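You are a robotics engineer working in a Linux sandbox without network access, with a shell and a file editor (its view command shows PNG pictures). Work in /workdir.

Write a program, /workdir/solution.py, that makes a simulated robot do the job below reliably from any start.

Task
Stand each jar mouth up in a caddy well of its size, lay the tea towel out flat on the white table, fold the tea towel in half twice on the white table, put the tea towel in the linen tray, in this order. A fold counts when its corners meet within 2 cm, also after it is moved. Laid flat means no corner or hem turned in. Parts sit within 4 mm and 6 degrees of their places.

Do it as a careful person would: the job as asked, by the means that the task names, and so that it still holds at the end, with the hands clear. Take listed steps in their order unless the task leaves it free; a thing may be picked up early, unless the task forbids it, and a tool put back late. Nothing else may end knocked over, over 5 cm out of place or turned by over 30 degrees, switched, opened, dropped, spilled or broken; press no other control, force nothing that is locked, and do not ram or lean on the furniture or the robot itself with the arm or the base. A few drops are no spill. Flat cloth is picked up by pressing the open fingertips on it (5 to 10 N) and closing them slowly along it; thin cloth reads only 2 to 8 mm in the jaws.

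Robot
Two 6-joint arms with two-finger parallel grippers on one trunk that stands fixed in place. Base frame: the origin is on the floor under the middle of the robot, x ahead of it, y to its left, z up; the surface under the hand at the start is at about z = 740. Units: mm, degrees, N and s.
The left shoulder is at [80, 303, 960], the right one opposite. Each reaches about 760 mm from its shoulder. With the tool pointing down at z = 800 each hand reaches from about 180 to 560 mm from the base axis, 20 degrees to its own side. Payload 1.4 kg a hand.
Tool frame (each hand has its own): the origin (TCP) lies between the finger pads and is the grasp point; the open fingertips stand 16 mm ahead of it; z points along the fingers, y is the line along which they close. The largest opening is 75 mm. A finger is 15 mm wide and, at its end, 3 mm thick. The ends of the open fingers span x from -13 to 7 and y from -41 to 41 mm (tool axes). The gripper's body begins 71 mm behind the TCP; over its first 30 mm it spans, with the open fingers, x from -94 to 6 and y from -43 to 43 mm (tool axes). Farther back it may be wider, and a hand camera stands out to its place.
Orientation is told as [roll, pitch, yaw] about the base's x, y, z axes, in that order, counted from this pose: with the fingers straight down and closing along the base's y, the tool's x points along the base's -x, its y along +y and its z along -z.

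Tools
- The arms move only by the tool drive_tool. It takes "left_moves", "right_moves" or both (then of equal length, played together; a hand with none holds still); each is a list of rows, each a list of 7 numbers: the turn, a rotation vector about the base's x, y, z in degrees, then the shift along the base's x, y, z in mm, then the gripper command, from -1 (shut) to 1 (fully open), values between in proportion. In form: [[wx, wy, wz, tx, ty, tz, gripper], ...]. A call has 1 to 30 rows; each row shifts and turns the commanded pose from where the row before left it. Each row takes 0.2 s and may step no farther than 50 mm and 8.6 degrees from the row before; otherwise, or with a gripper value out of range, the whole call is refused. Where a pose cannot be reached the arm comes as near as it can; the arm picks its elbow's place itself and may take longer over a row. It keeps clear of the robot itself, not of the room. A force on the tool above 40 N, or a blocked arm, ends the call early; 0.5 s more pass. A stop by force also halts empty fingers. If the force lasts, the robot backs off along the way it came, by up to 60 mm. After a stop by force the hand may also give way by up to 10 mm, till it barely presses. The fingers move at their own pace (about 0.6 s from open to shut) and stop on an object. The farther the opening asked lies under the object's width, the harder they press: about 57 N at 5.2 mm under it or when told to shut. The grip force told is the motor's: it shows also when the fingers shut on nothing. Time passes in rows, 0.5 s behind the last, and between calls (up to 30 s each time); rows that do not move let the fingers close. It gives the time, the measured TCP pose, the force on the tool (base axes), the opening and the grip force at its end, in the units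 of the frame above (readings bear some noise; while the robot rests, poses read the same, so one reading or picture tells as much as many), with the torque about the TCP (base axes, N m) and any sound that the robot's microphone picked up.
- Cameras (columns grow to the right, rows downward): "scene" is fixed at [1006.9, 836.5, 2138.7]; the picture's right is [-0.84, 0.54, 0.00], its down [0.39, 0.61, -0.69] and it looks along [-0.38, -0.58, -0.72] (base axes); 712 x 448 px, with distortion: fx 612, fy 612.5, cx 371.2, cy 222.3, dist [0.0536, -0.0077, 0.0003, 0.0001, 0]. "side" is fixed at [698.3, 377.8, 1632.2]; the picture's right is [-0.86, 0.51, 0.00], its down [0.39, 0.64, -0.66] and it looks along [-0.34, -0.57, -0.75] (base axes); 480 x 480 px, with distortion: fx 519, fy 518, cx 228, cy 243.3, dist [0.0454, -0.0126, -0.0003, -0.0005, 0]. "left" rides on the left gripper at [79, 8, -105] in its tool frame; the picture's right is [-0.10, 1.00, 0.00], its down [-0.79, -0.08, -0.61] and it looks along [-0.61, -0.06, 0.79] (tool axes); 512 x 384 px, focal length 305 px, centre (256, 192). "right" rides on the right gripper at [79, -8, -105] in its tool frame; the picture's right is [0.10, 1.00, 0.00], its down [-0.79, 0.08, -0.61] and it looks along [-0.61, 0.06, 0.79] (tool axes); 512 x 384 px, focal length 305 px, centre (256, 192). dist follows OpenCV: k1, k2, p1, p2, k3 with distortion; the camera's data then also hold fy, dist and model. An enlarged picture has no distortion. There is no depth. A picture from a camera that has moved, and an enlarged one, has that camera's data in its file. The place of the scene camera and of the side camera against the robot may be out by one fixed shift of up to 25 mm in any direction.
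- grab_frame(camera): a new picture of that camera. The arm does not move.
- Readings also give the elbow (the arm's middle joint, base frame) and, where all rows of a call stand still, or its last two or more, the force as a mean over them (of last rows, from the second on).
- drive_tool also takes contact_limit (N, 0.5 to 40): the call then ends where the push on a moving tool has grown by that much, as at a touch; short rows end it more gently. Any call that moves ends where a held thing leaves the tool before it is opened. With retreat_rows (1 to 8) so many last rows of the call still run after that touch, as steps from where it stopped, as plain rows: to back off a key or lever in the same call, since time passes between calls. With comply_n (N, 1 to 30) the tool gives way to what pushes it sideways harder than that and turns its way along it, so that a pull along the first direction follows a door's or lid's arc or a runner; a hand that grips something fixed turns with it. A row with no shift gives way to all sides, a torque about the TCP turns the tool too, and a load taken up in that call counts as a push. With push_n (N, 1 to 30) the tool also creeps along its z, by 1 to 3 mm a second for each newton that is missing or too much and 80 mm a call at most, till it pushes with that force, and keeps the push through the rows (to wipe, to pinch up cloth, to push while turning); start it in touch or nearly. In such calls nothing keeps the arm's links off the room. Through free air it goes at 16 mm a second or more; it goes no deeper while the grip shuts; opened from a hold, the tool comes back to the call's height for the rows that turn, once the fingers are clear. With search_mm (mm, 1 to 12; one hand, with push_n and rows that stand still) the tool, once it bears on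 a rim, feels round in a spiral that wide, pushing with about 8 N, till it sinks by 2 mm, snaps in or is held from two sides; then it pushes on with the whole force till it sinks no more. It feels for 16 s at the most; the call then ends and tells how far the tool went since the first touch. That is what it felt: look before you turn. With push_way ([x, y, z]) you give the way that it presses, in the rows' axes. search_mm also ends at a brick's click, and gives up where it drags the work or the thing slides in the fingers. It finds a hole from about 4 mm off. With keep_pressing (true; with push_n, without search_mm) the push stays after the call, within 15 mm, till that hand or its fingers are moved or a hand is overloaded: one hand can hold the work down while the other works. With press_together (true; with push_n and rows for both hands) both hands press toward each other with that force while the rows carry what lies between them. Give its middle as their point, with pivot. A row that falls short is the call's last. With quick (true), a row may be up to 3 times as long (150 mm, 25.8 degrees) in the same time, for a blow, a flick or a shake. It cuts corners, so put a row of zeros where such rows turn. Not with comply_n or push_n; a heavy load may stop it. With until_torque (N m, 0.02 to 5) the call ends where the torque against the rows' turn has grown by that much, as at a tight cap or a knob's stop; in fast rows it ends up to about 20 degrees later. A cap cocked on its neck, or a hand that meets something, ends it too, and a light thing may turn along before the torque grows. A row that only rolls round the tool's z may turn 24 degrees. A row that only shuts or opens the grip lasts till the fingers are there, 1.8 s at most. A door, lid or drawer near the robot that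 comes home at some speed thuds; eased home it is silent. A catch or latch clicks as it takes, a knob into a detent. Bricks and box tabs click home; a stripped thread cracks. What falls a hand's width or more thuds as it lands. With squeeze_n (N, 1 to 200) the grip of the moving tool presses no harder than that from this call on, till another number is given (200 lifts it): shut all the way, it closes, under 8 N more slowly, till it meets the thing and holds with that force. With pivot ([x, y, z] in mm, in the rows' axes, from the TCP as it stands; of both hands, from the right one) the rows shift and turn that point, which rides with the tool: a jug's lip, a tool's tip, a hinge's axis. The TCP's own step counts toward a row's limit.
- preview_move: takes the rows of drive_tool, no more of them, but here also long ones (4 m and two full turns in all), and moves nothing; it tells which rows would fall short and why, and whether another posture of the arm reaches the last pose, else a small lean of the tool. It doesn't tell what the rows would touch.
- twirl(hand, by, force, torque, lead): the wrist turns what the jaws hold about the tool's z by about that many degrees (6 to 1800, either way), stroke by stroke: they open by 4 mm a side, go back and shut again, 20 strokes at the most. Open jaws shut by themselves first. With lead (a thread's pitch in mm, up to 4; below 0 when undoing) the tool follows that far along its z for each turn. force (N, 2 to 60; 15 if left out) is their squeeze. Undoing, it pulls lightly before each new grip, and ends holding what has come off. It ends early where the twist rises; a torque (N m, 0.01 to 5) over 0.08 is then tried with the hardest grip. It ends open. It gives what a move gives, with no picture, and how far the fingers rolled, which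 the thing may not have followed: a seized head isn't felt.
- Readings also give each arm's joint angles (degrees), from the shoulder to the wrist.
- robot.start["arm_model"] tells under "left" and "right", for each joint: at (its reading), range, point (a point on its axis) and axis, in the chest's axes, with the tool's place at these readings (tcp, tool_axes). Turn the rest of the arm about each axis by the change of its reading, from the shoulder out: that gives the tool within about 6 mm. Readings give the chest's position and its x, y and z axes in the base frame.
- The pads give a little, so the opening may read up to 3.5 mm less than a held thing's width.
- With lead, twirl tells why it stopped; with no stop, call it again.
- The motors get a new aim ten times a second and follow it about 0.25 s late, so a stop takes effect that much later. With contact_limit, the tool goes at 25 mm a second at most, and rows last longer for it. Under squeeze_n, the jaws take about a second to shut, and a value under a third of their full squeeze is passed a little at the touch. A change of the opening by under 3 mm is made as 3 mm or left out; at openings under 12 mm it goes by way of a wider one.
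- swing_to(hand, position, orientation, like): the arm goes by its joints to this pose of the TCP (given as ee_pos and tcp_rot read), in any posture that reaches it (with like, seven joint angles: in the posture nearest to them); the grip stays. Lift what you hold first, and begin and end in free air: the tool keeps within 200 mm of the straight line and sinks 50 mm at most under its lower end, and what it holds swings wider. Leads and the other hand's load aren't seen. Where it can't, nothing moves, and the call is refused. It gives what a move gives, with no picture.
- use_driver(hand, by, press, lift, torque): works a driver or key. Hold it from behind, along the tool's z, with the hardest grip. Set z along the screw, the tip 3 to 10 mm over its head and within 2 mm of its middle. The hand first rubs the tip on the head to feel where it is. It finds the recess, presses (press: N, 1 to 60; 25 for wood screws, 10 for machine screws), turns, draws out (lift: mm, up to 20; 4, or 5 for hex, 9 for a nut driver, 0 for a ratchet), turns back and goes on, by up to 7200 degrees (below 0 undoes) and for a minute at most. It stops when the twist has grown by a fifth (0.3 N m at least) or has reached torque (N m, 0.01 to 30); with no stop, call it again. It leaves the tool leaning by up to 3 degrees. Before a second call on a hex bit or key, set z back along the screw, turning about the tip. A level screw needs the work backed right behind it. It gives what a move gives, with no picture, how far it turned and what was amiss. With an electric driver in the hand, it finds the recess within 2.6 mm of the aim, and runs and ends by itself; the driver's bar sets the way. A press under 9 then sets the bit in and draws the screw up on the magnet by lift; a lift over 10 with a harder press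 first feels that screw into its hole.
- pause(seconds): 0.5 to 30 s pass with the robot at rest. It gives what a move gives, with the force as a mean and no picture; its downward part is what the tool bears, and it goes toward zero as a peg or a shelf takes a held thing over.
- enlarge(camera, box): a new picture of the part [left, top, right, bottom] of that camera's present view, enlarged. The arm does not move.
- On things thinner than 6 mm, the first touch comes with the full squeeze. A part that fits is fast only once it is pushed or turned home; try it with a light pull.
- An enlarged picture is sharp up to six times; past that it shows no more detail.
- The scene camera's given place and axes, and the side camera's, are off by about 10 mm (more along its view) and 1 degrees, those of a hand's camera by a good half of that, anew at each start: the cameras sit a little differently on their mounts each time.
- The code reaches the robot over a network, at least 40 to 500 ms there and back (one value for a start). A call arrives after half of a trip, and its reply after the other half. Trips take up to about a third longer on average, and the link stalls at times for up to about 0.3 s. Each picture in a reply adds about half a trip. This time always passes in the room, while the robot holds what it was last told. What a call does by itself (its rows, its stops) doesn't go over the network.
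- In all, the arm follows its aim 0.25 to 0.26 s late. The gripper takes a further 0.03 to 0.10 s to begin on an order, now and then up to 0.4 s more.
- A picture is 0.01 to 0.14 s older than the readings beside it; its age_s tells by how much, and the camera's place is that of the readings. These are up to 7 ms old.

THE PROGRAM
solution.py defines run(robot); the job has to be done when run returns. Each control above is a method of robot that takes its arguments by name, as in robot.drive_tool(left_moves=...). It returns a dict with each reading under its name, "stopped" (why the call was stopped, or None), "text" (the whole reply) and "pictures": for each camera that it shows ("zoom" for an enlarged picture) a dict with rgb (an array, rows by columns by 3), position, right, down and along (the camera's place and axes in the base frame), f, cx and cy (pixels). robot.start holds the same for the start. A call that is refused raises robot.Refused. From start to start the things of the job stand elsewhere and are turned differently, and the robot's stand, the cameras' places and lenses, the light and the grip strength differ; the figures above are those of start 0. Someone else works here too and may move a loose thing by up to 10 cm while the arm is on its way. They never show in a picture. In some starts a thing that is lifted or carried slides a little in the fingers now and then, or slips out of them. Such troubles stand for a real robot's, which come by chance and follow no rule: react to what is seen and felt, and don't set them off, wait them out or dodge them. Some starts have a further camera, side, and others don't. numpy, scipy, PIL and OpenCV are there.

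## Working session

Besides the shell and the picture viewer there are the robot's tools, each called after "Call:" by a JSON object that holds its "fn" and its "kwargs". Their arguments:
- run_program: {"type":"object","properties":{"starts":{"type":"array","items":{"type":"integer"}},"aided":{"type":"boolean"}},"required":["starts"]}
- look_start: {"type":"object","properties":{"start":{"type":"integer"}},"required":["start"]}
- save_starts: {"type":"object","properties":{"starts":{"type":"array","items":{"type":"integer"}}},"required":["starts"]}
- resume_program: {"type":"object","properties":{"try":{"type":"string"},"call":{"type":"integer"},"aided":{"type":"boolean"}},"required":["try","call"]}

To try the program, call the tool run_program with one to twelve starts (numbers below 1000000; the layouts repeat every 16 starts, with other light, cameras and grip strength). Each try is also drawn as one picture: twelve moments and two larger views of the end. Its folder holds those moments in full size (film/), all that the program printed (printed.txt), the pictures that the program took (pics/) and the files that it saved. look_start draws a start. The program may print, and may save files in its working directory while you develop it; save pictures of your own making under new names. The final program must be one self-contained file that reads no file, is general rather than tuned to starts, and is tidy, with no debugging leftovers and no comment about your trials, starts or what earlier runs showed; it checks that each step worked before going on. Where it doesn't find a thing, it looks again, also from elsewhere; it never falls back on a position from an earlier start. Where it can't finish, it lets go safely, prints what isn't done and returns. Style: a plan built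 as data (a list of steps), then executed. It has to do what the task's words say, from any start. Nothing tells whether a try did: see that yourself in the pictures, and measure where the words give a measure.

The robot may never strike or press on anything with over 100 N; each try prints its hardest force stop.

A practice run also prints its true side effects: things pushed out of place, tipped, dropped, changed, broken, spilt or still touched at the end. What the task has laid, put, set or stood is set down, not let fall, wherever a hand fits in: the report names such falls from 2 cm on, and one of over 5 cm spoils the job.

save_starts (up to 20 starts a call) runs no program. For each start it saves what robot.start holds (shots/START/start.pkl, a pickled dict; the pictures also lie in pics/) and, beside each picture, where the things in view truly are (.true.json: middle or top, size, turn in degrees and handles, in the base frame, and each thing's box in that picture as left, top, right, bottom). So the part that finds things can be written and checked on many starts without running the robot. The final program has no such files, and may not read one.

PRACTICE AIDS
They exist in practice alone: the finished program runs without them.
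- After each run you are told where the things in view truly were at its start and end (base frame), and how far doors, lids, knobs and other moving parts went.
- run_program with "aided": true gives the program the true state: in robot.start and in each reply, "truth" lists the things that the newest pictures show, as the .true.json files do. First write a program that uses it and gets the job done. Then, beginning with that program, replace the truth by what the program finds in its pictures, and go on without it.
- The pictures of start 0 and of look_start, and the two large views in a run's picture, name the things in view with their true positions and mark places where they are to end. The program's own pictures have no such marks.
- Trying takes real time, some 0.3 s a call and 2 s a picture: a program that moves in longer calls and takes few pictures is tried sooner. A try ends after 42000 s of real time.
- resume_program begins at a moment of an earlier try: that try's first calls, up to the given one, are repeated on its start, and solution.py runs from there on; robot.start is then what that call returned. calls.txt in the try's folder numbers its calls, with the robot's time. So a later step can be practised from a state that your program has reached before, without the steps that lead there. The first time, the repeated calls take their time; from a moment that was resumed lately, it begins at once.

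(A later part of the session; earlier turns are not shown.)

```bash
cd /workdir; cat src/72_towel_haul.py
```

```text
# ------------------------------------------------------------------------------- hauling the towel

HOVER, NEAR, LOOSE_HOLD = 70.0, 20.0, 20.0
HAND_ANGLES = [np.arange(-75, 76, 15) * DEG, np.arange(-70, 91, 10) * DEG, np.arange(-60, 61, 15) * DEG]
SUBSTEPS, TOP = 6, 4


@dataclass
class Pinch:
    """How the fingers take up cloth and put it down.

    They come down this far open, with their middle `lead` outward of the point at which they meet,
    press with `force`, the outer finger lower by the angle `cant`, and stay open by `bulk` at least
    when they have caught enough. `strictness` tells how much the direction in which they close
    matters, `firmness` how much their slant does and `within` how much the place does. They draw the
    cloth over the table by `drag` and let go at the height `drop`.
    """
    opening: float
    lead: float
    strictness: float
    within: float
    drop: float
    drag: float = 70.0
    force: float = 4.0
    bulk: float = 1.4
    cant: float = 0.0
    firmness: float = 1.0


CORNER_PINCH = Pinch(opening=50, lead=25, strictness=3, within=6, drop=28)
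TIP_PINCH = Pinch(opening=54, lead=27, strictness=0.5, within=10, drop=28)
TOP_LAYER_PINCH = Pinch(opening=42, lead=0, strictness=3, within=4, drop=25)
MIDDLE_PINCH = Pinch(opening=42, lead=0, strictness=6, within=2.5, drop=13, drag=120, force=7)
DOUBLE_CORNER_PINCH = Pinch(opening=64, lead=32, strictness=6, within=3, drop=20, force=6, bulk=1, cant=3.2 * DEG, firmness=5)
CREASE_PINCH = Pinch(opening=72, lead=0, strictness=12, within=2.5, drop=10, drag=140, force=8)
HOOK = Pinch(opening=46, lead=0, strictness=12, within=1.5, drop=14, cant=58 * DEG, firmness=15)
RESTING_TOUCH = Pinch(opening=14, lead=0, strictness=0.1, within=15, drop=0, force=2)
TOWING_PINCH = Pinch(opening=54, lead=27, strictness=6, within=4, drop=16, force=8, bulk=3)


@dataclass
class Pull:
    """What one hand does with the towel.

    The fingers meet at the first point of the track, let go at its last point and then move on by
    `sweep`. `outward` is the heading of the line of the fingers that is wanted at each point, and
    `flips` are the ways round that the hand may be. By `mark` its camera checks the first point.
    """
    arm: Arm
    kind: Pinch
    track: np.ndarray
    outward: np.ndarray
    sweep: np.ndarray
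    mark: Patch | None = None
    flips: tuple = (0.0, np.pi)

    def attitude(self, outward, flip, twist, lean, cant):
        wanted = turn_about(2, outward + np.pi / 2 + twist) @ turn_about(0, self.kind.cant) @ turn_about(2, flip)
        return wanted @ turn_about(0, cant) @ attitude(0, lean)


def cheapest_sequence(costs, axes, weight):
    """The cheapest way through one grid of costs after the other; steps cost their square.

    It never moves along the first axis. Returns the cost and the values of the axes on the way.
    """
    totals = [costs[0]]
    for cost in costs[1:]:
        total = totals[-1]
        for index, axis in enumerate(axes[1:], 1):
            steps = weight * (axis[:, None] - axis) ** 2
            total = np.moveaxis((np.moveaxis(total, index, -1)[..., None] + steps).min(axis=-2), -1, index)
        totals.append(total + cost)
    grid = np.stack(np.meshgrid(*axes, indexing="ij"), axis=-1).reshape(-1, len(axes))
    way = [grid[totals[-1].argmin()]]
    for total in totals[-2::-1]:
        steps = np.where(grid[:, 0] == way[0][0], weight * norm(grid - way[0]) ** 2, np.inf)
        way.insert(0, grid[(total.ravel() + steps).argmin()])
    return totals[-1].min(), np.array(way)


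class Haul:
    """One or two hands pinch the towel, take it along their tracks and let go of it.

    A hand's path has a station every SUBSTEPS: over the first point of its track, at each point,
    at the end of the sweep and over that.
    """

    def __init__(self, station, *pulls):
        self.station, self.rig, self.room = station, station.rig, station.room
        self.pulls, self.arms = {pull.arm: pull for pull in pulls}, [pull.arm for pull in pulls]
        self.paths, costs = {}, {}
        for pull in pulls * len(pulls):
            costs[pull.arm], self.paths[pull.arm] = self.steer(pull)
            self.cost = sum(costs.values())
            if self.cost > 1e3 or len(self.paths) == len(pulls) and self.mutual_gap > 20:
                return
        self.cost += 1e3 * (self.mutual_gap < 8)

    def gap(self, arm, joints, other, index):
        return gap_between(arm, joints, other, self.paths[other][index], [self.pulls[a].kind.opening for a in (arm, other)])

    @property
    def mutual_gap(self):
        arm, other = self.arms[0], self.arms[-1]
        return np.inf if arm is other else self.gap(arm, self.paths[arm], other, slice(None)).min()

    def steer(self, pull):
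        """The cost and the joint path of the best attitudes of a hand along its track."""
        arm, other, kind = pull.arm, self.rig.other(pull.arm), pull.kind
        spot, beyond = pull.track[0] + kind.lead * heading(pull.outward[0]), pull.track[-1] + pull.sweep
        tips = np.vstack([spot + HOVER * UP, spot, pull.track[1:], beyond, beyond + HOVER * UP])
        outwards, axes, costs = np.pad(pull.outward, (1, 2), mode="edge"), [np.array(pull.flips), *HAND_ANGLES], []
        flip, twist, lean, cant = np.meshgrid(*axes, indexing="ij")
        for index, (tip, outward) in enumerate(zip(tips, outwards)):
            joints = arm.reach_tip(tip, pull.attitude(outward, flip, twist, lean, cant))
            margin = 6 + 2 * arm.slack(joints) / DEG
            usable = (margin > 6) & ((index != 1) | (cant == 0))
            for opening in np.linspace(kind.opening, 0, 4 if index == 1 else 1):
                margin[usable] = np.minimum(margin[usable], self.room.clearance(arm, joints[usable], opening) - 4)
            usable &= margin > 0
            if not usable.any():
                return np.inf, None
            if other in self.paths:
                gaps = self.gap(arm, joints[usable], other, index * SUBSTEPS)
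                margin[usable] = np.minimum(margin[usable], np.maximum(gaps - 14, (gaps - 14) / 6))
            posture = kind.strictness * twist ** 2 + kind.firmness * (cant ** 2 + 0.3 * lean ** 2)
            posture *= 3 if index in (1, len(tips) - 3) else 0.3
            costs.append(np.where(usable, 3 * np.exp(-np.maximum(margin, -20) / 7) + posture, 1e4))
        cost, angles = cheapest_sequence(costs, axes, 2.0)
        stations = np.arange(len(tips)) * SUBSTEPS
        steps = resample(np.column_stack([tips, outwards, angles]), stations, np.arange(stations[-1] + 1))
        path = arm.reach_tip(steps[:, :3], pull.attitude(*steps[:, 3:].T))
        is_sound = (arm.slack(path).min() > -2.5 * DEG and abs(np.diff(path, axis=0)).max() < 20 * DEG
                    and self.room.clearance(arm, path, kind.opening).min() > 2)
        return cost + 1e3 * (not is_sound), path

    def posture(self, arm, station, shift=0.0):
        """An arm's posture at a station of its path, with the hand shifted."""
        return arm.shift_tip(self.paths[arm][station * SUBSTEPS - (station < 0)], shift)

    @property
    def turn(self):
        """The angle by which the haul turns the towel."""
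        one, *others = self.pulls.values()
        headings = bearing(one.track - others[0].track) if others else one.outward
        return headings[-1] - headings[0]

    def hover(self, arms):
        for arm in arms:
            arm.opening = self.pulls[arm].kind.opening
            self.station.travel(arm, self.paths[arm][0], rest=2)

    def sight(self, arm):
        """How far the cloth lies from where a hand expects it, as far as its camera can tell."""
        mark = self.pulls[arm].mark
        match, shift = mark.locate(self.station.look(self.station.cameras[arm.name])) if mark else (0, 0 * UP)
        return shift * (match > 0.6)

    def shift(self, arm, shift, first=0):
        self.paths[arm][first:] = arm.shift_tip(self.paths[arm][first:], shift)

    def approach(self, towel):
        station = self.station
        station.park(*[arm for arm in station.arms if arm not in self.arms] or self.arms[1:])
        self.hover(self.arms)
        if any(map(towel.has_moved, station.watch(surroundings(towel.outline, 60)))):
            raise Trouble("the tea towel has been moved")
        for arm in self.arms:
            self.shift(arm, self.sight(arm))

    def press(self, arms, force):
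        """Presses open fingertips on their spots; those that come down beside them try again."""
        shifts = {arm: np.zeros(3) for arm in arms}
        for attempt in range(4):
            self.rig.follow({arm: straight(arm, arm.joints, self.posture(arm, 1, shift + NEAR * UP))
                             for arm, shift in shifts.items()}, speed=0.4, rest=0)
            self.rig.follow({arm: [self.posture(arm, 1, shift - 3 * UP)] for arm, shift in shifts.items()},
                            speed=0.15, press=force, rest=2)
            misses = {arm: at_height(arm.tip - arm.tip_at(self.posture(arm, 1)), 0.0) for arm in shifts}
            shifts = {arm: shifts[arm] - 0.8 * miss for arm, miss in misses.items()
                      if norm(miss) > self.pulls[arm].kind.within + attempt}
            if not shifts:
                return

    def shut(self, aims, opening=0.0):
        """Closes jaws at some aims, going on when the gathering cloth is taken for a slip."""
        for _ in range(3):
            with suppress(Slip):
                self.rig.send({arm: [aim] * 2 for arm, aim in aims.items()}, [opening] * 2)
                return

    def lift(self, arms, height):
        with suppress(Slip):
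            self.rig.follow({arm: [arm.shift_tip(arm.joints, height * UP)] for arm in arms}, rest=2)

    def gather(self, arms, kind):
        """Closes pressed fingers slowly along the cloth, keeping up the push."""
        aims = {}
        for arm in arms:
            tool = arm.pose[1]
            line = at_height(tool[:, 1], 0.0) * (tool[:, 1] @ heading(self.pulls[arm].outward[0]))
            canted = arm.reach_tip(arm.tip, tilted(0.6 * kind.cant * line) @ tool)
            aims[arm] = arm.aim + np.outer(np.linspace(0.3, 1, 5), arm.shift_tip(canted, -kind.lead * line) - arm.joints)
        with suppress(Slip):
            self.rig.send(aims, np.linspace(kind.opening, LOOSE_HOLD, 5))
        for opening in (LOOSE_HOLD, 0.0):
            self.shut({arm: aim[-1] for arm, aim in aims.items()}, opening)

    def pinch(self, arms):
        """Takes up the cloth, trying again and harder where the fingers catch too little."""
        kind = self.pulls[arms[0]].kind
        for attempt in range(4):
            self.press(arms, kind.force + 1.5 * attempt)
            self.gather(arms, kind)
            self.lift(arms, 10)
            arms = [arm for arm in arms if arm.width < kind.bulk]
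            if not arms:
                return
            self.rig.follow({arm: [self.posture(arm, 1, NEAR * UP)] for arm in arms}, speed=0.3)
            self.rig.set_jaws(dict.fromkeys(arms, kind.opening))
        raise Trouble("the fingers do not catch the towel")

    def advance(self, first, last, speed=0.6):
        """Follows a part of the paths; cloth that slips from one hand in the air is still laid down by the other."""
        parts = {arm: path[first:last + 1] for arm, path in self.paths.items()}
        try:
            self.rig.follow(parts, speed, rest=2)
        except Slip:
            reached = first + sum(norm(part - arm.joints) for arm, part in parts.items()).argmin()
            if reached < 2.5 * SUBSTEPS:
                raise
            self.advance(reached, last, speed)

    def span(self, index):
        return norm(np.subtract(*(arm.tip_at(path[index]) for arm, path in self.paths.items())))

    def stretch(self, first, last):
        """Parts the hands along their paths till the cloth holds them back, and keeps them that far apart."""
        one, two = self.arms
        steps = int(np.clip(np.ceil((self.span(last) - self.span(first)) / 35), 1, last - first))
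        for index in np.linspace(first, last, steps + 1)[1:].round().astype(int):
            self.advance(index, index, speed=0.3)
            if self.span(index) - norm(one.tip - two.tip) > 22:
                break
        inward = unit(two.tip - one.tip) * max(self.span(last) - norm(one.tip - two.tip), 0) / 2
        self.shift(one, inward, last)
        self.shift(two, -inward, last)

    def carry(self):
        first, top = 2 * SUBSTEPS, (TOP + 1) * SUBSTEPS
        if len(self.arms) == 2:
            self.advance(first, top)
            first = top + SUBSTEPS
            self.stretch(top, first)
        self.advance(first, -2 * SUBSTEPS - 1)
        self.rig.settle({arm: self.posture(arm, -2) for arm in self.arms}, within=6, tries=1)

    def release(self, arms, opening=None):
        self.rig.set_jaws({arm: opening or self.pulls[arm].kind.opening for arm in arms})
        self.rig.follow({arm: self.paths[arm][-2 * SUBSTEPS:] for arm in arms}, speed=0.35)

    def run(self, towel):
        self.approach(towel)
        self.pinch(self.arms)
        self.carry()
        self.release(self.arms)


class Hooking(Haul):
    """The second hand lifts a corner of the towel, so that the first can put a finger under all layers,
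    run it along the edge and shut on it there."""

    def run(self, towel):
        hook, helper = self.arms
        self.approach(towel)
        self.pinch([helper])
        for first, last, speed in ((2, 3, 0.4), (3, 6, 0.2)):
            self.advance(first * SUBSTEPS, last * SUBSTEPS, speed)
            self.rig.settle({hook: self.posture(hook, last)}, within=HOOK.within, tries=3)
        across = hook.pose[1][:, 1]
        onto_lower_finger = self.posture(hook, 6, -0.3 * HOOK.opening * np.sign(across[2]) * across)
        with suppress(Slip):
            self.rig.follow({hook: [onto_lower_finger]}, speed=0.15, opening=4.0)
        self.shut({hook: hook.aim})
        self.rig.follow({helper: self.paths[helper][6 * SUBSTEPS:-2 * SUBSTEPS]}, speed=0.3)
        self.release([helper])
        if hook.width < HOOK.bulk:
            raise Trouble("the finger does not get under the towel")


class Doubling(Haul):
    """Lifts the halved towel by its middle line. A pinch at its open side would take the top layer alone,
    so the first hand hooks it there; the second then pinches the crease."""

    def __init__(self, station, hook, pinch, hooking):
        self.hooking = Hooking(station, *hooking)
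        self.cost = self.hooking.cost
        if self.cost < 1e3:
            super().__init__(station, hook, pinch)
            self.cost += self.hooking.cost

    def gather(self, arms, kind):
        """The stiff crease is pushed up into an arch, and that is gripped clear of the table."""
        (arm,) = arms
        with suppress(Slip):
            self.rig.send({arm: [arm.aim] * 5}, np.linspace(kind.opening, kind.opening / 2, 5))
        raised = arm.shift_tip(arm.joints, 10 * UP)
        with suppress(Slip):
            self.rig.follow({arm: [(arm.joints + raised) / 2]})
            self.rig.settle({arm: raised}, within=3, tries=3)
        self.shut({arm: arm.aim})

    def run(self, towel):
        hook, helper = self.arms
        self.station.park(helper)
        self.hover([hook])
        self.hooking.shift(hook, self.sight(hook))
        self.hooking.run(towel)
        self.hover([helper])
        self.shift(helper, self.sight(helper))
        self.pinch([helper])
        self.carry()
        self.release([hook], 14.0)
        self.release([helper])


class Slide(Haul):
    """Fingertips that rest on the towel move all its layers over the table together."""

    def run(self, towel):
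        self.approach(towel)
        self.press(self.arms, RESTING_TOUCH.force)
        self.rig.follow({arm: path[SUBSTEPS:-2 * SUBSTEPS] for arm, path in self.paths.items()},
                        speed=0.4, press=RESTING_TOUCH.force, rest=2, sliding=True)
        self.rig.follow({arm: arm.shift_tip(np.tile(arm.joints, (3, 1)), np.outer([15, 40, HOVER], UP))
                         for arm in self.arms}, speed=0.4)


@dataclass
class Option:
    """A haul that is not worked out yet, with a rough cost."""
    cost: float
    pulls: list
    make: Callable = Haul


def best_haul(station, options, enough=3):
    """The best of the first few options that the arms can carry out."""
    found = []
    for option in sorted(options, key=lambda option: option.cost):
        haul = option.make(station, *option.pulls)
        if haul.cost < 1e3:
            found.append((option.cost + haul.cost, haul))
        if len(found) == enough:
            break
    return min(found, key=lambda pair: pair[0], default=(0, None))[1]
```

```bash
cd /workdir; cat src/74_towel_steps.py
```

```text
# -------------------------------------------------------------- spreading, folding and putting away

GRIP_ALONG, GRIP_INWARD, CREASE_ROLL, DOUBLING_ROLL, SLIDE_LAG = 31.0, 13.0, 2.5, 0.0, 7 * DEG
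HOOK_ABOVE = np.array([25, 21, 20, 25, 27, 27, 25, 18, 10, 6, 4])
HOOK_AHEAD = np.array([0, 0, 0, 0, 0, 0, 3, 12, 17, 20, 20])


def reach_cost(room, arm, points):
    """Roughly how awkward it is for a hand to work at some points."""
    radius = norm((points - arm.base)[..., :2])
    free = [room.free_space(at_height(points, z)) - needed for z, needed in ((TABLE_Z + 50, 25), (TRUNK_BOTTOM + 25, 35))]
    return 3 * np.exp(-np.min([*free, (625 - radius) / 3, (radius - 190) / 2], axis=0).clip(min=-200) / 15)


def working_cost(room, arms, points):
    """Roughly how awkward it is for one or two hands to work at their points at the same time."""
    cost = sum(reach_cost(room, arm, spots) for arm, spots in zip(arms, points))
    if len(arms) == 2:
        forearms = ([(spots + share * (arm.base - spots))[..., :2] for share in (0, 0.22, 0.45)]
                    for arm, spots in zip(arms, points))
        cost += 3 * np.exp((140 - np.min([norm(a - b) for a, b in itertools.product(*forearms)], axis=0)) / 35)
        line, middle = points[0] - points[1], (points[0] + points[1]) / 2
        best_line = np.pi / 2 - 0.7 * bearing(middle)
        cost += (wrap(bearing(line) - best_line, np.pi) * 600 / (norm(line) + 1)) ** 2
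    return cost


def best_places(room, outline, facing, cost_of, count=5):
    """Poses (cost, middle, axes) for a shape on the table: clear of all else, and little turned.

    The outline is given in the shape's own axes, which now have the heading `facing`. `cost_of`
    is handed a function that places such points in all poses, and gives the further cost of each.
    """
    middles, axes = table_points(room.table, 20), turn_about(2, np.arange(0, 360, 10) * DEG)
    middles = middles[room.open_table(middles) > 70]

    def placed(points):
        return middles[:, None, None] + at_height(points, 0.0) @ np.swapaxes(axes, 1, 2)

    costs = 3 * np.exp((12 - room.open_table(placed(outline)).min(axis=-1)) / 15)
    costs += 1.5 * wrap(bearing(axes[..., 0]) - facing) ** 2 + cost_of(placed)
    for _ in range(count if len(middles) else 0):
        spot, turn = np.unravel_index(costs.argmin(), costs.shape)
        yield costs[spot, turn], middles[spot], axes[turn]
        costs[np.outer(norm(middles - middles[spot]) < 50, axes[:, :, 0] @ axes[turn, :, 0] > 0.9)] = np.inf


def laying_track(start, end, way, hang, kind):
    """Lifts cloth that hangs this far clear of the table, halts there, then trails it down taut along `way`."""
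    heights = [hang + 20, hang - 6, *kind.drop + (hang - kind.drop) * np.array([0.78, 0.45, 0.04, 0])]
    descent = end - np.outer([1, 0.94, 0.6, 0.32, 0.1, 0], (hang + kind.drag) * way) + np.outer(heights, UP)
    rise = np.array([[0, 0], [0.02, 0.12], [0.22, 0.45], [0.58, 0.8], [1, 1]])
    return np.vstack([start + (descent[0] - start) * rise[:, [0, 0, 1]], descent])


def round_shoulder(arm, track):
    """The track with its rise bent round an arm's shoulder, and the angle by which the arm swivels."""
    ends, track = at_height(track[[0, TOP]] - arm.base, 0.0), track.copy()
    swivels, radii = (np.interp([0.28, 0.62], (0, 1), values) for values in (bearing(ends), norm(ends)))
    track[2:TOP] = at_height(arm.base + heading(swivels) * np.maximum(radii, 390)[:, None], track[2:TOP, 2] + 30)
    return track, np.diff(bearing(ends))[0]


def laying_pulls(arms, kind, grips, outwards, along, track, way, span=None):
    """The pulls that take a held line along a track and turn it across `way`, and a cost for crossed arms."""
    track, swivel = round_shoulder(arms[0], track) if len(arms) == 1 else (track, 0.0)
    places, turn = (grips - grips.mean(axis=0)) @ along, swivel + wrap(bearing(left_of(way)) - bearing(along) - swivel)
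    parted = places * span / np.ptp(places) if span else places
    turns, is_past_top = np.interp(np.arange(len(track)), [1, TOP], [0, turn]), np.arange(len(track)) > TOP
    line = heading(bearing(along) + turns)
    pulls = [Pull(arm, kind, track + line * np.where(is_past_top, late, early)[:, None], bearing(outward) + turns,
                  (12 if span else 28) * way + 6 * np.sign(late) * line[-1] + 11 * UP)
             for arm, outward, early, late in zip(arms, outwards, places, parted)]
    return pulls, np.exp(5 * (line @ unit(arms[0].base - arms[-1].base)).max())


def lays(station, grips, outwards, along, size, kind, span=None):
    """Ways to pinch the towel at some points, lift it and lay it on the table with the held line leading.

    The cloth comes to lie left of that line, which runs `along`, and is expected to have this size,
    along the line and across it. With a `span`, two hands pull it taut and part by that much at most.
    """
    room, front, options = station.room, size[1] / 2, []
    hang = np.hypot(size[1], size[0] / 2 * (len(grips) == 1)) - (18 if kind is MIDDLE_PINCH else GRIP_INWARD)
    ahead, behind = max(0.3 * kind.drag, 0), max(0.7 * kind.drag, -60)
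    outline = rectangle_outline((front + (ahead + behind) / 2, size[0] / 2), 0, 40, None, 0).points + [(ahead - behind) / 2, 0, 0]

    def cost_of(arms, placed):
        stops = np.array([front, -front, front - hang - kind.drag])
        sides = np.linspace(-0.5, 0.5, len(arms)) * (span or np.ptp(grips @ along))
        cost = working_cost(room, arms, [placed([(x, y) for x in stops]) for y in sides]).sum(axis=-1)
        ends = placed([(front - 15, 0), (15 - front, 0)])
        if kind not in (MIDDLE_PINCH, CREASE_PINCH) and (size[0] > size[1] or len(arms) == 1):
            cost += 2 * working_cost(room, station.arms, [ends, ends[..., ::-1, :]]).min(axis=-1)
        return cost

    for arms in itertools.permutations(station.arms, len(grips)):
        for placing, middle, axes in best_places(room, outline, bearing(along) - np.pi / 2, partial(cost_of, arms)):
            way = axes[:, 0]
            track = laying_track(grips.mean(axis=0), middle + (front - 18) * way, way, hang, kind)
            pulls, crossing = laying_pulls(arms, kind, grips, outwards, along, track, way, span)
            options.append(Option(working_cost(room, arms, grips) + placing + crossing, pulls))
    return options


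def corner_grip(towel, end, along, inward):
    """Where to pinch the corner from which a hem runs `along`."""
    x, y = np.array([along, inward]) @ (towel.points - end).T
    across = y[(abs(x - GRIP_ALONG) < 8) & (y > -25)].min(initial=25) + GRIP_INWARD
    return end + across * inward + along * (x[(abs(y - across) < 6) & (x > -25)].min(initial=25) + GRIP_ALONG)


def hem_spreads(station, towel, start, end, kind):
    along = unit(end - start)
    grips = np.array([corner_grip(towel, point, way * along, left_of(along)) for point, way in ((start, 1), (end, -1))])
    size = (TOWEL_LENGTH, TOWEL_WIDTH) if norm(end - start) > TOWEL_WIDTH + 15 else (TOWEL_WIDTH, TOWEL_LENGTH)
    return lays(station, grips, (-along, along), unit(grips[1] - grips[0]), size, kind, size[0] - 2 * GRIP_ALONG + 25)


def tip_spreads(station, towel, tips, kind):
    """Ways to stretch the towel between two of its tips or, by one tip, to bring it within reach of both hands."""
    outwards = np.array([unit(tip - towel.points[norm(towel.points - tip) < 70].mean(axis=0)) for tip in tips])
    grips = tips - (GRIP_ALONG + 5) * outwards
    if len(tips) == 1:
        return lays(station, grips, outwards, left_of(outwards[0]), (TOWEL_WIDTH / 2, TOWEL_LENGTH), kind)
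    return [option for order in ([0, 1], [1, 0]) for option in lays(
        station, grips[order], outwards[order], unit(grips[order[1]] - grips[order[0]]),
        (TOWEL_LENGTH + 50, TOWEL_WIDTH), kind, TOWEL_LENGTH + 45)]


def spreads(station, towel, held, peeling=False):
    """Lists of ways to open the towel, the most promising first; none takes it just where it was last held."""
    def is_new(*points):
        return any(norm(held - point).min(initial=1e3) > 75 for point in points)

    for drag, hem in itertools.product((CORNER_PINCH.drag, 20, -70), sorted(towel.hems(), key=lambda hem: hem.flaw)):
        if hem.alignment > 0.28 and 220 < norm(hem.end - hem.start) < 1.05 * TOWEL_LENGTH and is_new(hem.start, hem.end):
            yield hem_spreads(station, towel, hem.start, hem.end, replace(TOP_LAYER_PINCH if peeling else CORNER_PINCH, drag=drag))
    pairs = sorted(itertools.combinations(towel.tips(), 2), key=lambda pair: -norm(pair[0] - pair[1]))
    for tips in [pair for pair in pairs if is_new(*pair)][:3] + [[tip] for tip in towel.tips()]:
        yield tip_spreads(station, towel, np.array(tips), TOP_LAYER_PINCH if peeling else TIP_PINCH)


def middle_lines(corners):
    """The shorter middle line of an oblong, either way round: its ends, its direction and the size of the half."""
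    sides = side_lengths(corners)
    for side in np.argsort(sides)[:2]:
        first, second, third, fourth = np.roll(corners, -side, axis=0)
        ends = np.array([first + fourth, second + third]) / 2
        yield ends, unit(ends[1] - ends[0]), (sides[side], sides[side - 1] / 2)


def halvings(station, towel):
    """Ways to halve the flat towel: lifted by its middle line and pulled taut, it hangs and lies down folded."""
    options, pale = [], towel.pale_way()
    for ends, along, size in middle_lines(towel.corners):
        inwards, across = np.array([along, -along]), left_of(along)
        for option in lays(station, ends + 18 * inwards + CREASE_ROLL * across, [across] * 2, along, size, MIDDLE_PINCH, size[0] - 14):
            for pull, end, inward in zip(option.pulls, ends, inwards):
                pull.mark = Patch(at_height(end - 5 * CHECK * across, CLOTH_Z), np.array([across, inward]), pale, (5 * CHECK, 26))
            options.append(option)
    return options


def hook_pull(pull, pinch):
    """A pull made over for a hook, which stays ahead of the other hand by the cloth that that one has gathered."""
    line, way = at_height(pull.track - pinch.track, 0.0), unit(at_height(pull.sweep + pinch.sweep, 0.0))
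    track = pull.track + np.outer(HOOK_ABOVE, UP) + np.outer(HOOK_AHEAD, way)
    track[:2, 2] = TABLE_Z + np.array([27, 35])
    return Pull(pull.arm, HOOK, track, np.unwrap(bearing(line)), 45 * unit(line[-1]) + 8 * UP)


def hooking_pulls(hook, helper):
    """The pulls that bring a hook to the start of its own, from the corner that its mark counts from."""
    corner, (along, inward) = at_height(hook.mark.corner, TABLE_Z), hook.mark.hems
    axes, entry = np.array([along, inward, UP]), (corner - hook.track[0]) @ along + 70
    plough = [*[(entry, -70, 30)] * 2, (entry, -62, 3), (entry, 10, 3), (0.6 * entry, 6, 2), (0, 0, 0), (0, 0, 0)]
    peel = [(15, 52, 0), (15, 48, 12), *[(23, 30, 55)] * 3, (21, 30, 45), (17, 36, DOUBLE_CORNER_PINCH.drop)]
    outward = np.full(len(peel), bearing(-inward))
    return [Pull(hook.arm, HOOK, hook.track[0] + plough @ axes, outward, 0 * UP, flips=hook.flips),
            Pull(helper, DOUBLE_CORNER_PINCH, corner + peel @ axes, outward, 12 * UP - 10 * along, replace(hook.mark, spot=(26, 26)))]


def doublings(station, towel, closed_side):
    """Ways to fold the halved towel again by its middle line. The hook comes from the robot's side, its camera behind."""
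    options, pale = [], towel.pale_way()
    for ends, along, size in middle_lines(towel.corners):
        order, across = np.argsort(ends @ closed_side), left_of(along)
        edge, inward, away = ends[order[0]], unit(ends[order[1]] - ends[order[0]]), across * np.sign(across[0])
        mark = Patch(at_height(edge - 4 * CHECK * away, CLOTH_Z + 3), np.array([away, inward]), pale, (4 * CHECK, 26))
        grips = ends + np.outer(np.array([18, 42])[order] * [1, -1], along) + DOUBLING_ROLL * across
        for option in lays(station, grips, [across] * 2, along, size, CREASE_PINCH, size[0] - 38):
            pinch = replace(option.pulls[order[1]], mark=replace(mark, spot=(4 * CHECK, 140)))
            hook = replace(hook_pull(option.pulls[order[0]], pinch), mark=mark, flips=(np.pi * (away @ left_of(inward) > 0),))
            options.append(Option(option.cost, [hook, pinch, hooking_pulls(hook, pinch.arm)], Doubling))
    return options


def slides(station, towel, reach):
    """Ways to slide and turn the towel to where both hands can work at its long sides, `reach` either way of their middles."""
    room, options, sides = station.room, [], np.roll(towel.corners, -1, axis=0) - towel.corners
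    middle, facing, shares = towel.corners.mean(axis=0), bearing(max(sides, key=norm)), np.linspace(0, 1, 6)
    half = np.array([norm(sides).max(), norm(sides).min()]) / 2
    outline = rectangle_outline(half, 0, 40, None, 0).points

    def cost_of(placed):
        spots = [placed([(-reach, y), (reach, y)]) for y in (half[1] - 20, 20 - half[1])]
        return 2 * np.min([working_cost(room, arms, spots).sum(axis=-1) for arms in itertools.permutations(station.arms)], axis=0)

    for placing, goal, axes in best_places(room, outline, facing, cost_of, 10):
        turn = wrap(bearing(axes[:, 0]) - facing)
        turns, middles = shares * (turn + np.clip(turn, -SLIDE_LAG, SLIDE_LAG)), middle + np.outer(shares, goal - middle)
        swept = middles[:, None] + outline @ np.swapaxes(turn_about(2, facing + turns), 1, 2)
        placing += 3 * np.exp(-room.open_table(swept).min() / 10)
        for angle in np.arange(0, 360, 15) * DEG:
            radius = ((half - 25) / (abs(heading(angle - facing)[:2]) + 1e-6)).min()
            spokes = heading(angle + turns) * (radius + 5 * (shares > 0))[:, None]
            tracks = [middles + spokes, middles - spokes]
            pulls = [Pull(arm, RESTING_TOUCH, track, bearing(spokes[0]) + np.pi / 2 + 0.5 * (turns + turns.mean()), 10 * UP)
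                     for arm, track in zip(station.arms, tracks)]
            crossing = np.exp(-5 * unit(spokes)[:, 1].min())
            options.append(Option(placing + crossing + working_cost(room, station.arms, tracks).max(), pulls, Slide))
    return sorted(options, key=lambda option: option.cost)[:60]


def stowings(station, towel, closed_side):
    """Ways to tow the folded towel over the rim into the tray, by the middle of the crease on one side."""
    room, options = station.room, []
    middles = (towel.corners + np.roll(towel.corners, -1, axis=0)) / 2
    edge = middles[(unit(middles - towel.middle) @ closed_side).argmax()]
    outward, half = unit(edge - middles.mean(axis=0)), norm(edge - middles.mean(axis=0))
    grip = edge - GRIP_ALONG * outward + (room.tray.outside(edge) < 0) * (TRAY_FLOOR - TABLE_Z) * UP
    shares, heights = [0, 0.04, 0.11, 0.27, 0.46, 0.64, 0.79, 0.91, 1], [0, 12, 30, 47, 47, 46, 40, 30, TOWING_PINCH.drop]
    for arm, quarter in itertools.product(station.arms, range(4)):
        way = heading(room.tray.place[2] + quarter * np.pi / 2)
        end = at_height(room.tray.middle, TRAY_FLOOR) + (half - GRIP_ALONG + 10) * way
        curve = CubicHermiteSpline([0, 1], [grip, end], norm(end - grip) * np.array([outward, way]))
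        turn = wrap(bearing(way) - bearing(outward))
        headings = bearing(outward) + np.interp(shares, [0.05, 0.7], [0, turn])
        pull = Pull(arm, TOWING_PINCH, curve(shares) + np.outer(heights, UP), headings, 5 * way + 10 * UP)
        cost = reach_cost(room, arm, pull.track[[0, -1]]).sum() + 8 * turn ** 2 + 4 * (quarter % 2 == 0)
        options.append(Option(cost, [pull]))
    return options


@dataclass
class Shape:
    """The least and the greatest short and long sides of an oblong, and how ragged it may be."""
    least: tuple
    most: tuple
    raggedness: float

    def fits(self, towel):
        return (towel.sides > self.least).all() and (towel.sides < self.most).all() and towel.raggedness < self.raggedness


FLAT = Shape((299, 377), (325, 404), 16)
HALVED = Shape((175, 295), (203, 325), 18)
QUARTERED = Shape((125, 165), (175, 215), 22)


class TowelWork:
    """The steps with the towel. After each haul it is looked at anew.

    `pale` is the way that the pale hems of its uppermost layer face, `creases` those of its creases.
    """

    def __init__(self, station):
        self.station, self.held = station, np.zeros((0, 3))
        self.pale, self.creases = np.zeros(3), []

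    @cached_property
    def towel(self):
        return see_towel(self.station, self.station.room.towel)

    def haul(self, choices):
        """Carries out the best haul from the first list of ways that has a feasible one."""
        station, towel = self.station, self.towel
        haul = next(filter(None, (best_haul(station, options) for options in choices)), None)
        del self.towel
        if not haul:
            raise Trouble("the tea towel is out of reach")
        self.held, station.room.towel = np.zeros((0, 3)), table_points(station.room.table)[:, :2]
        try:
            haul.run(towel)
        except Trouble:
            station.let_go()
            return
        self.held = at_height([pull.track[-1] for pull in haul.pulls], TABLE_Z)
        tracks = [pull.track[min(TOP + 2, len(pull.track) - 2):] for pull in haul.pulls]
        station.room.towel = surroundings(np.linspace(tracks[0], tracks[-1], 6), 70)[:, :2]
        self.pale, *self.creases = [self.pale, *self.creases] @ turn_about(2, haul.turn).T
        way = unit(at_height(sum(pull.sweep for pull in haul.pulls), 0.0))
        if haul.kind is MIDDLE_PINCH:
            self.creases = [way]
        elif haul.kind is DOUBLE_HEM_PINCH:
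            self.pale, self.creases = -self.pale, [self.creases[0], -way]

    def spread(self):
        best_area = self.towel.area if len(self.held) else 0.0
        for _ in range(10):
            if FLAT.fits(self.towel):
                return
            peeling = self.towel.area < min(1.05 * best_area, 0.7 * TOWEL_AREA)
            best_area = 0.0 if peeling else self.towel.area
            self.haul(spreads(self.station, self.towel, self.held, peeling))
        if not FLAT.fits(self.towel):
            raise Trouble("the tea towel does not come to lie flat")

    def fold(self, before, after, ways, reach):
        """Folds the towel in one of the `ways`; where it lies awkwardly for that, it is slid round first."""
        for attempt in range(4):
            if before.fits(self.towel):
                options = ways()
                easy = [option for option in options if option[0] < 9 * (1 + attempt)]
                self.haul(choice() for choice in (easy.copy, partial(slides, self.station, self.towel, reach), options.copy))
        if not after.fits(self.towel):
            raise Trouble("the corners of the fold do not meet")

    def halve(self):
        def ways():
            self.pale = self.towel.pale_way()
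            return folds(self.station, self.towel, self.pale)

        self.fold(FLAT, HALVED, ways, 0.0)

    def quarter(self):
        self.fold(HALVED, QUARTERED, lambda: turnovers(self.station, self.towel, self.pale, self.creases[0]), TOWEL_WIDTH / 2 - HEM_GATHERED)

    def stow(self):
        station, room = self.station, self.station.room
        for _ in range(4):
            locate_tray(station, station.overlook(station.arms, room.tray.middle + square_steps(240, 60)))
            self.haul([stowings(station, self.towel, self.creases[1])])
            locate_tray(station, self.towel.views)
            if not QUARTERED.fits(self.towel):
                raise Trouble("the folds have come apart")
            if room.tray.outside(self.towel.outline).max() < 0:
                return
        raise Trouble("the tea towel does not lie within the tray")
```

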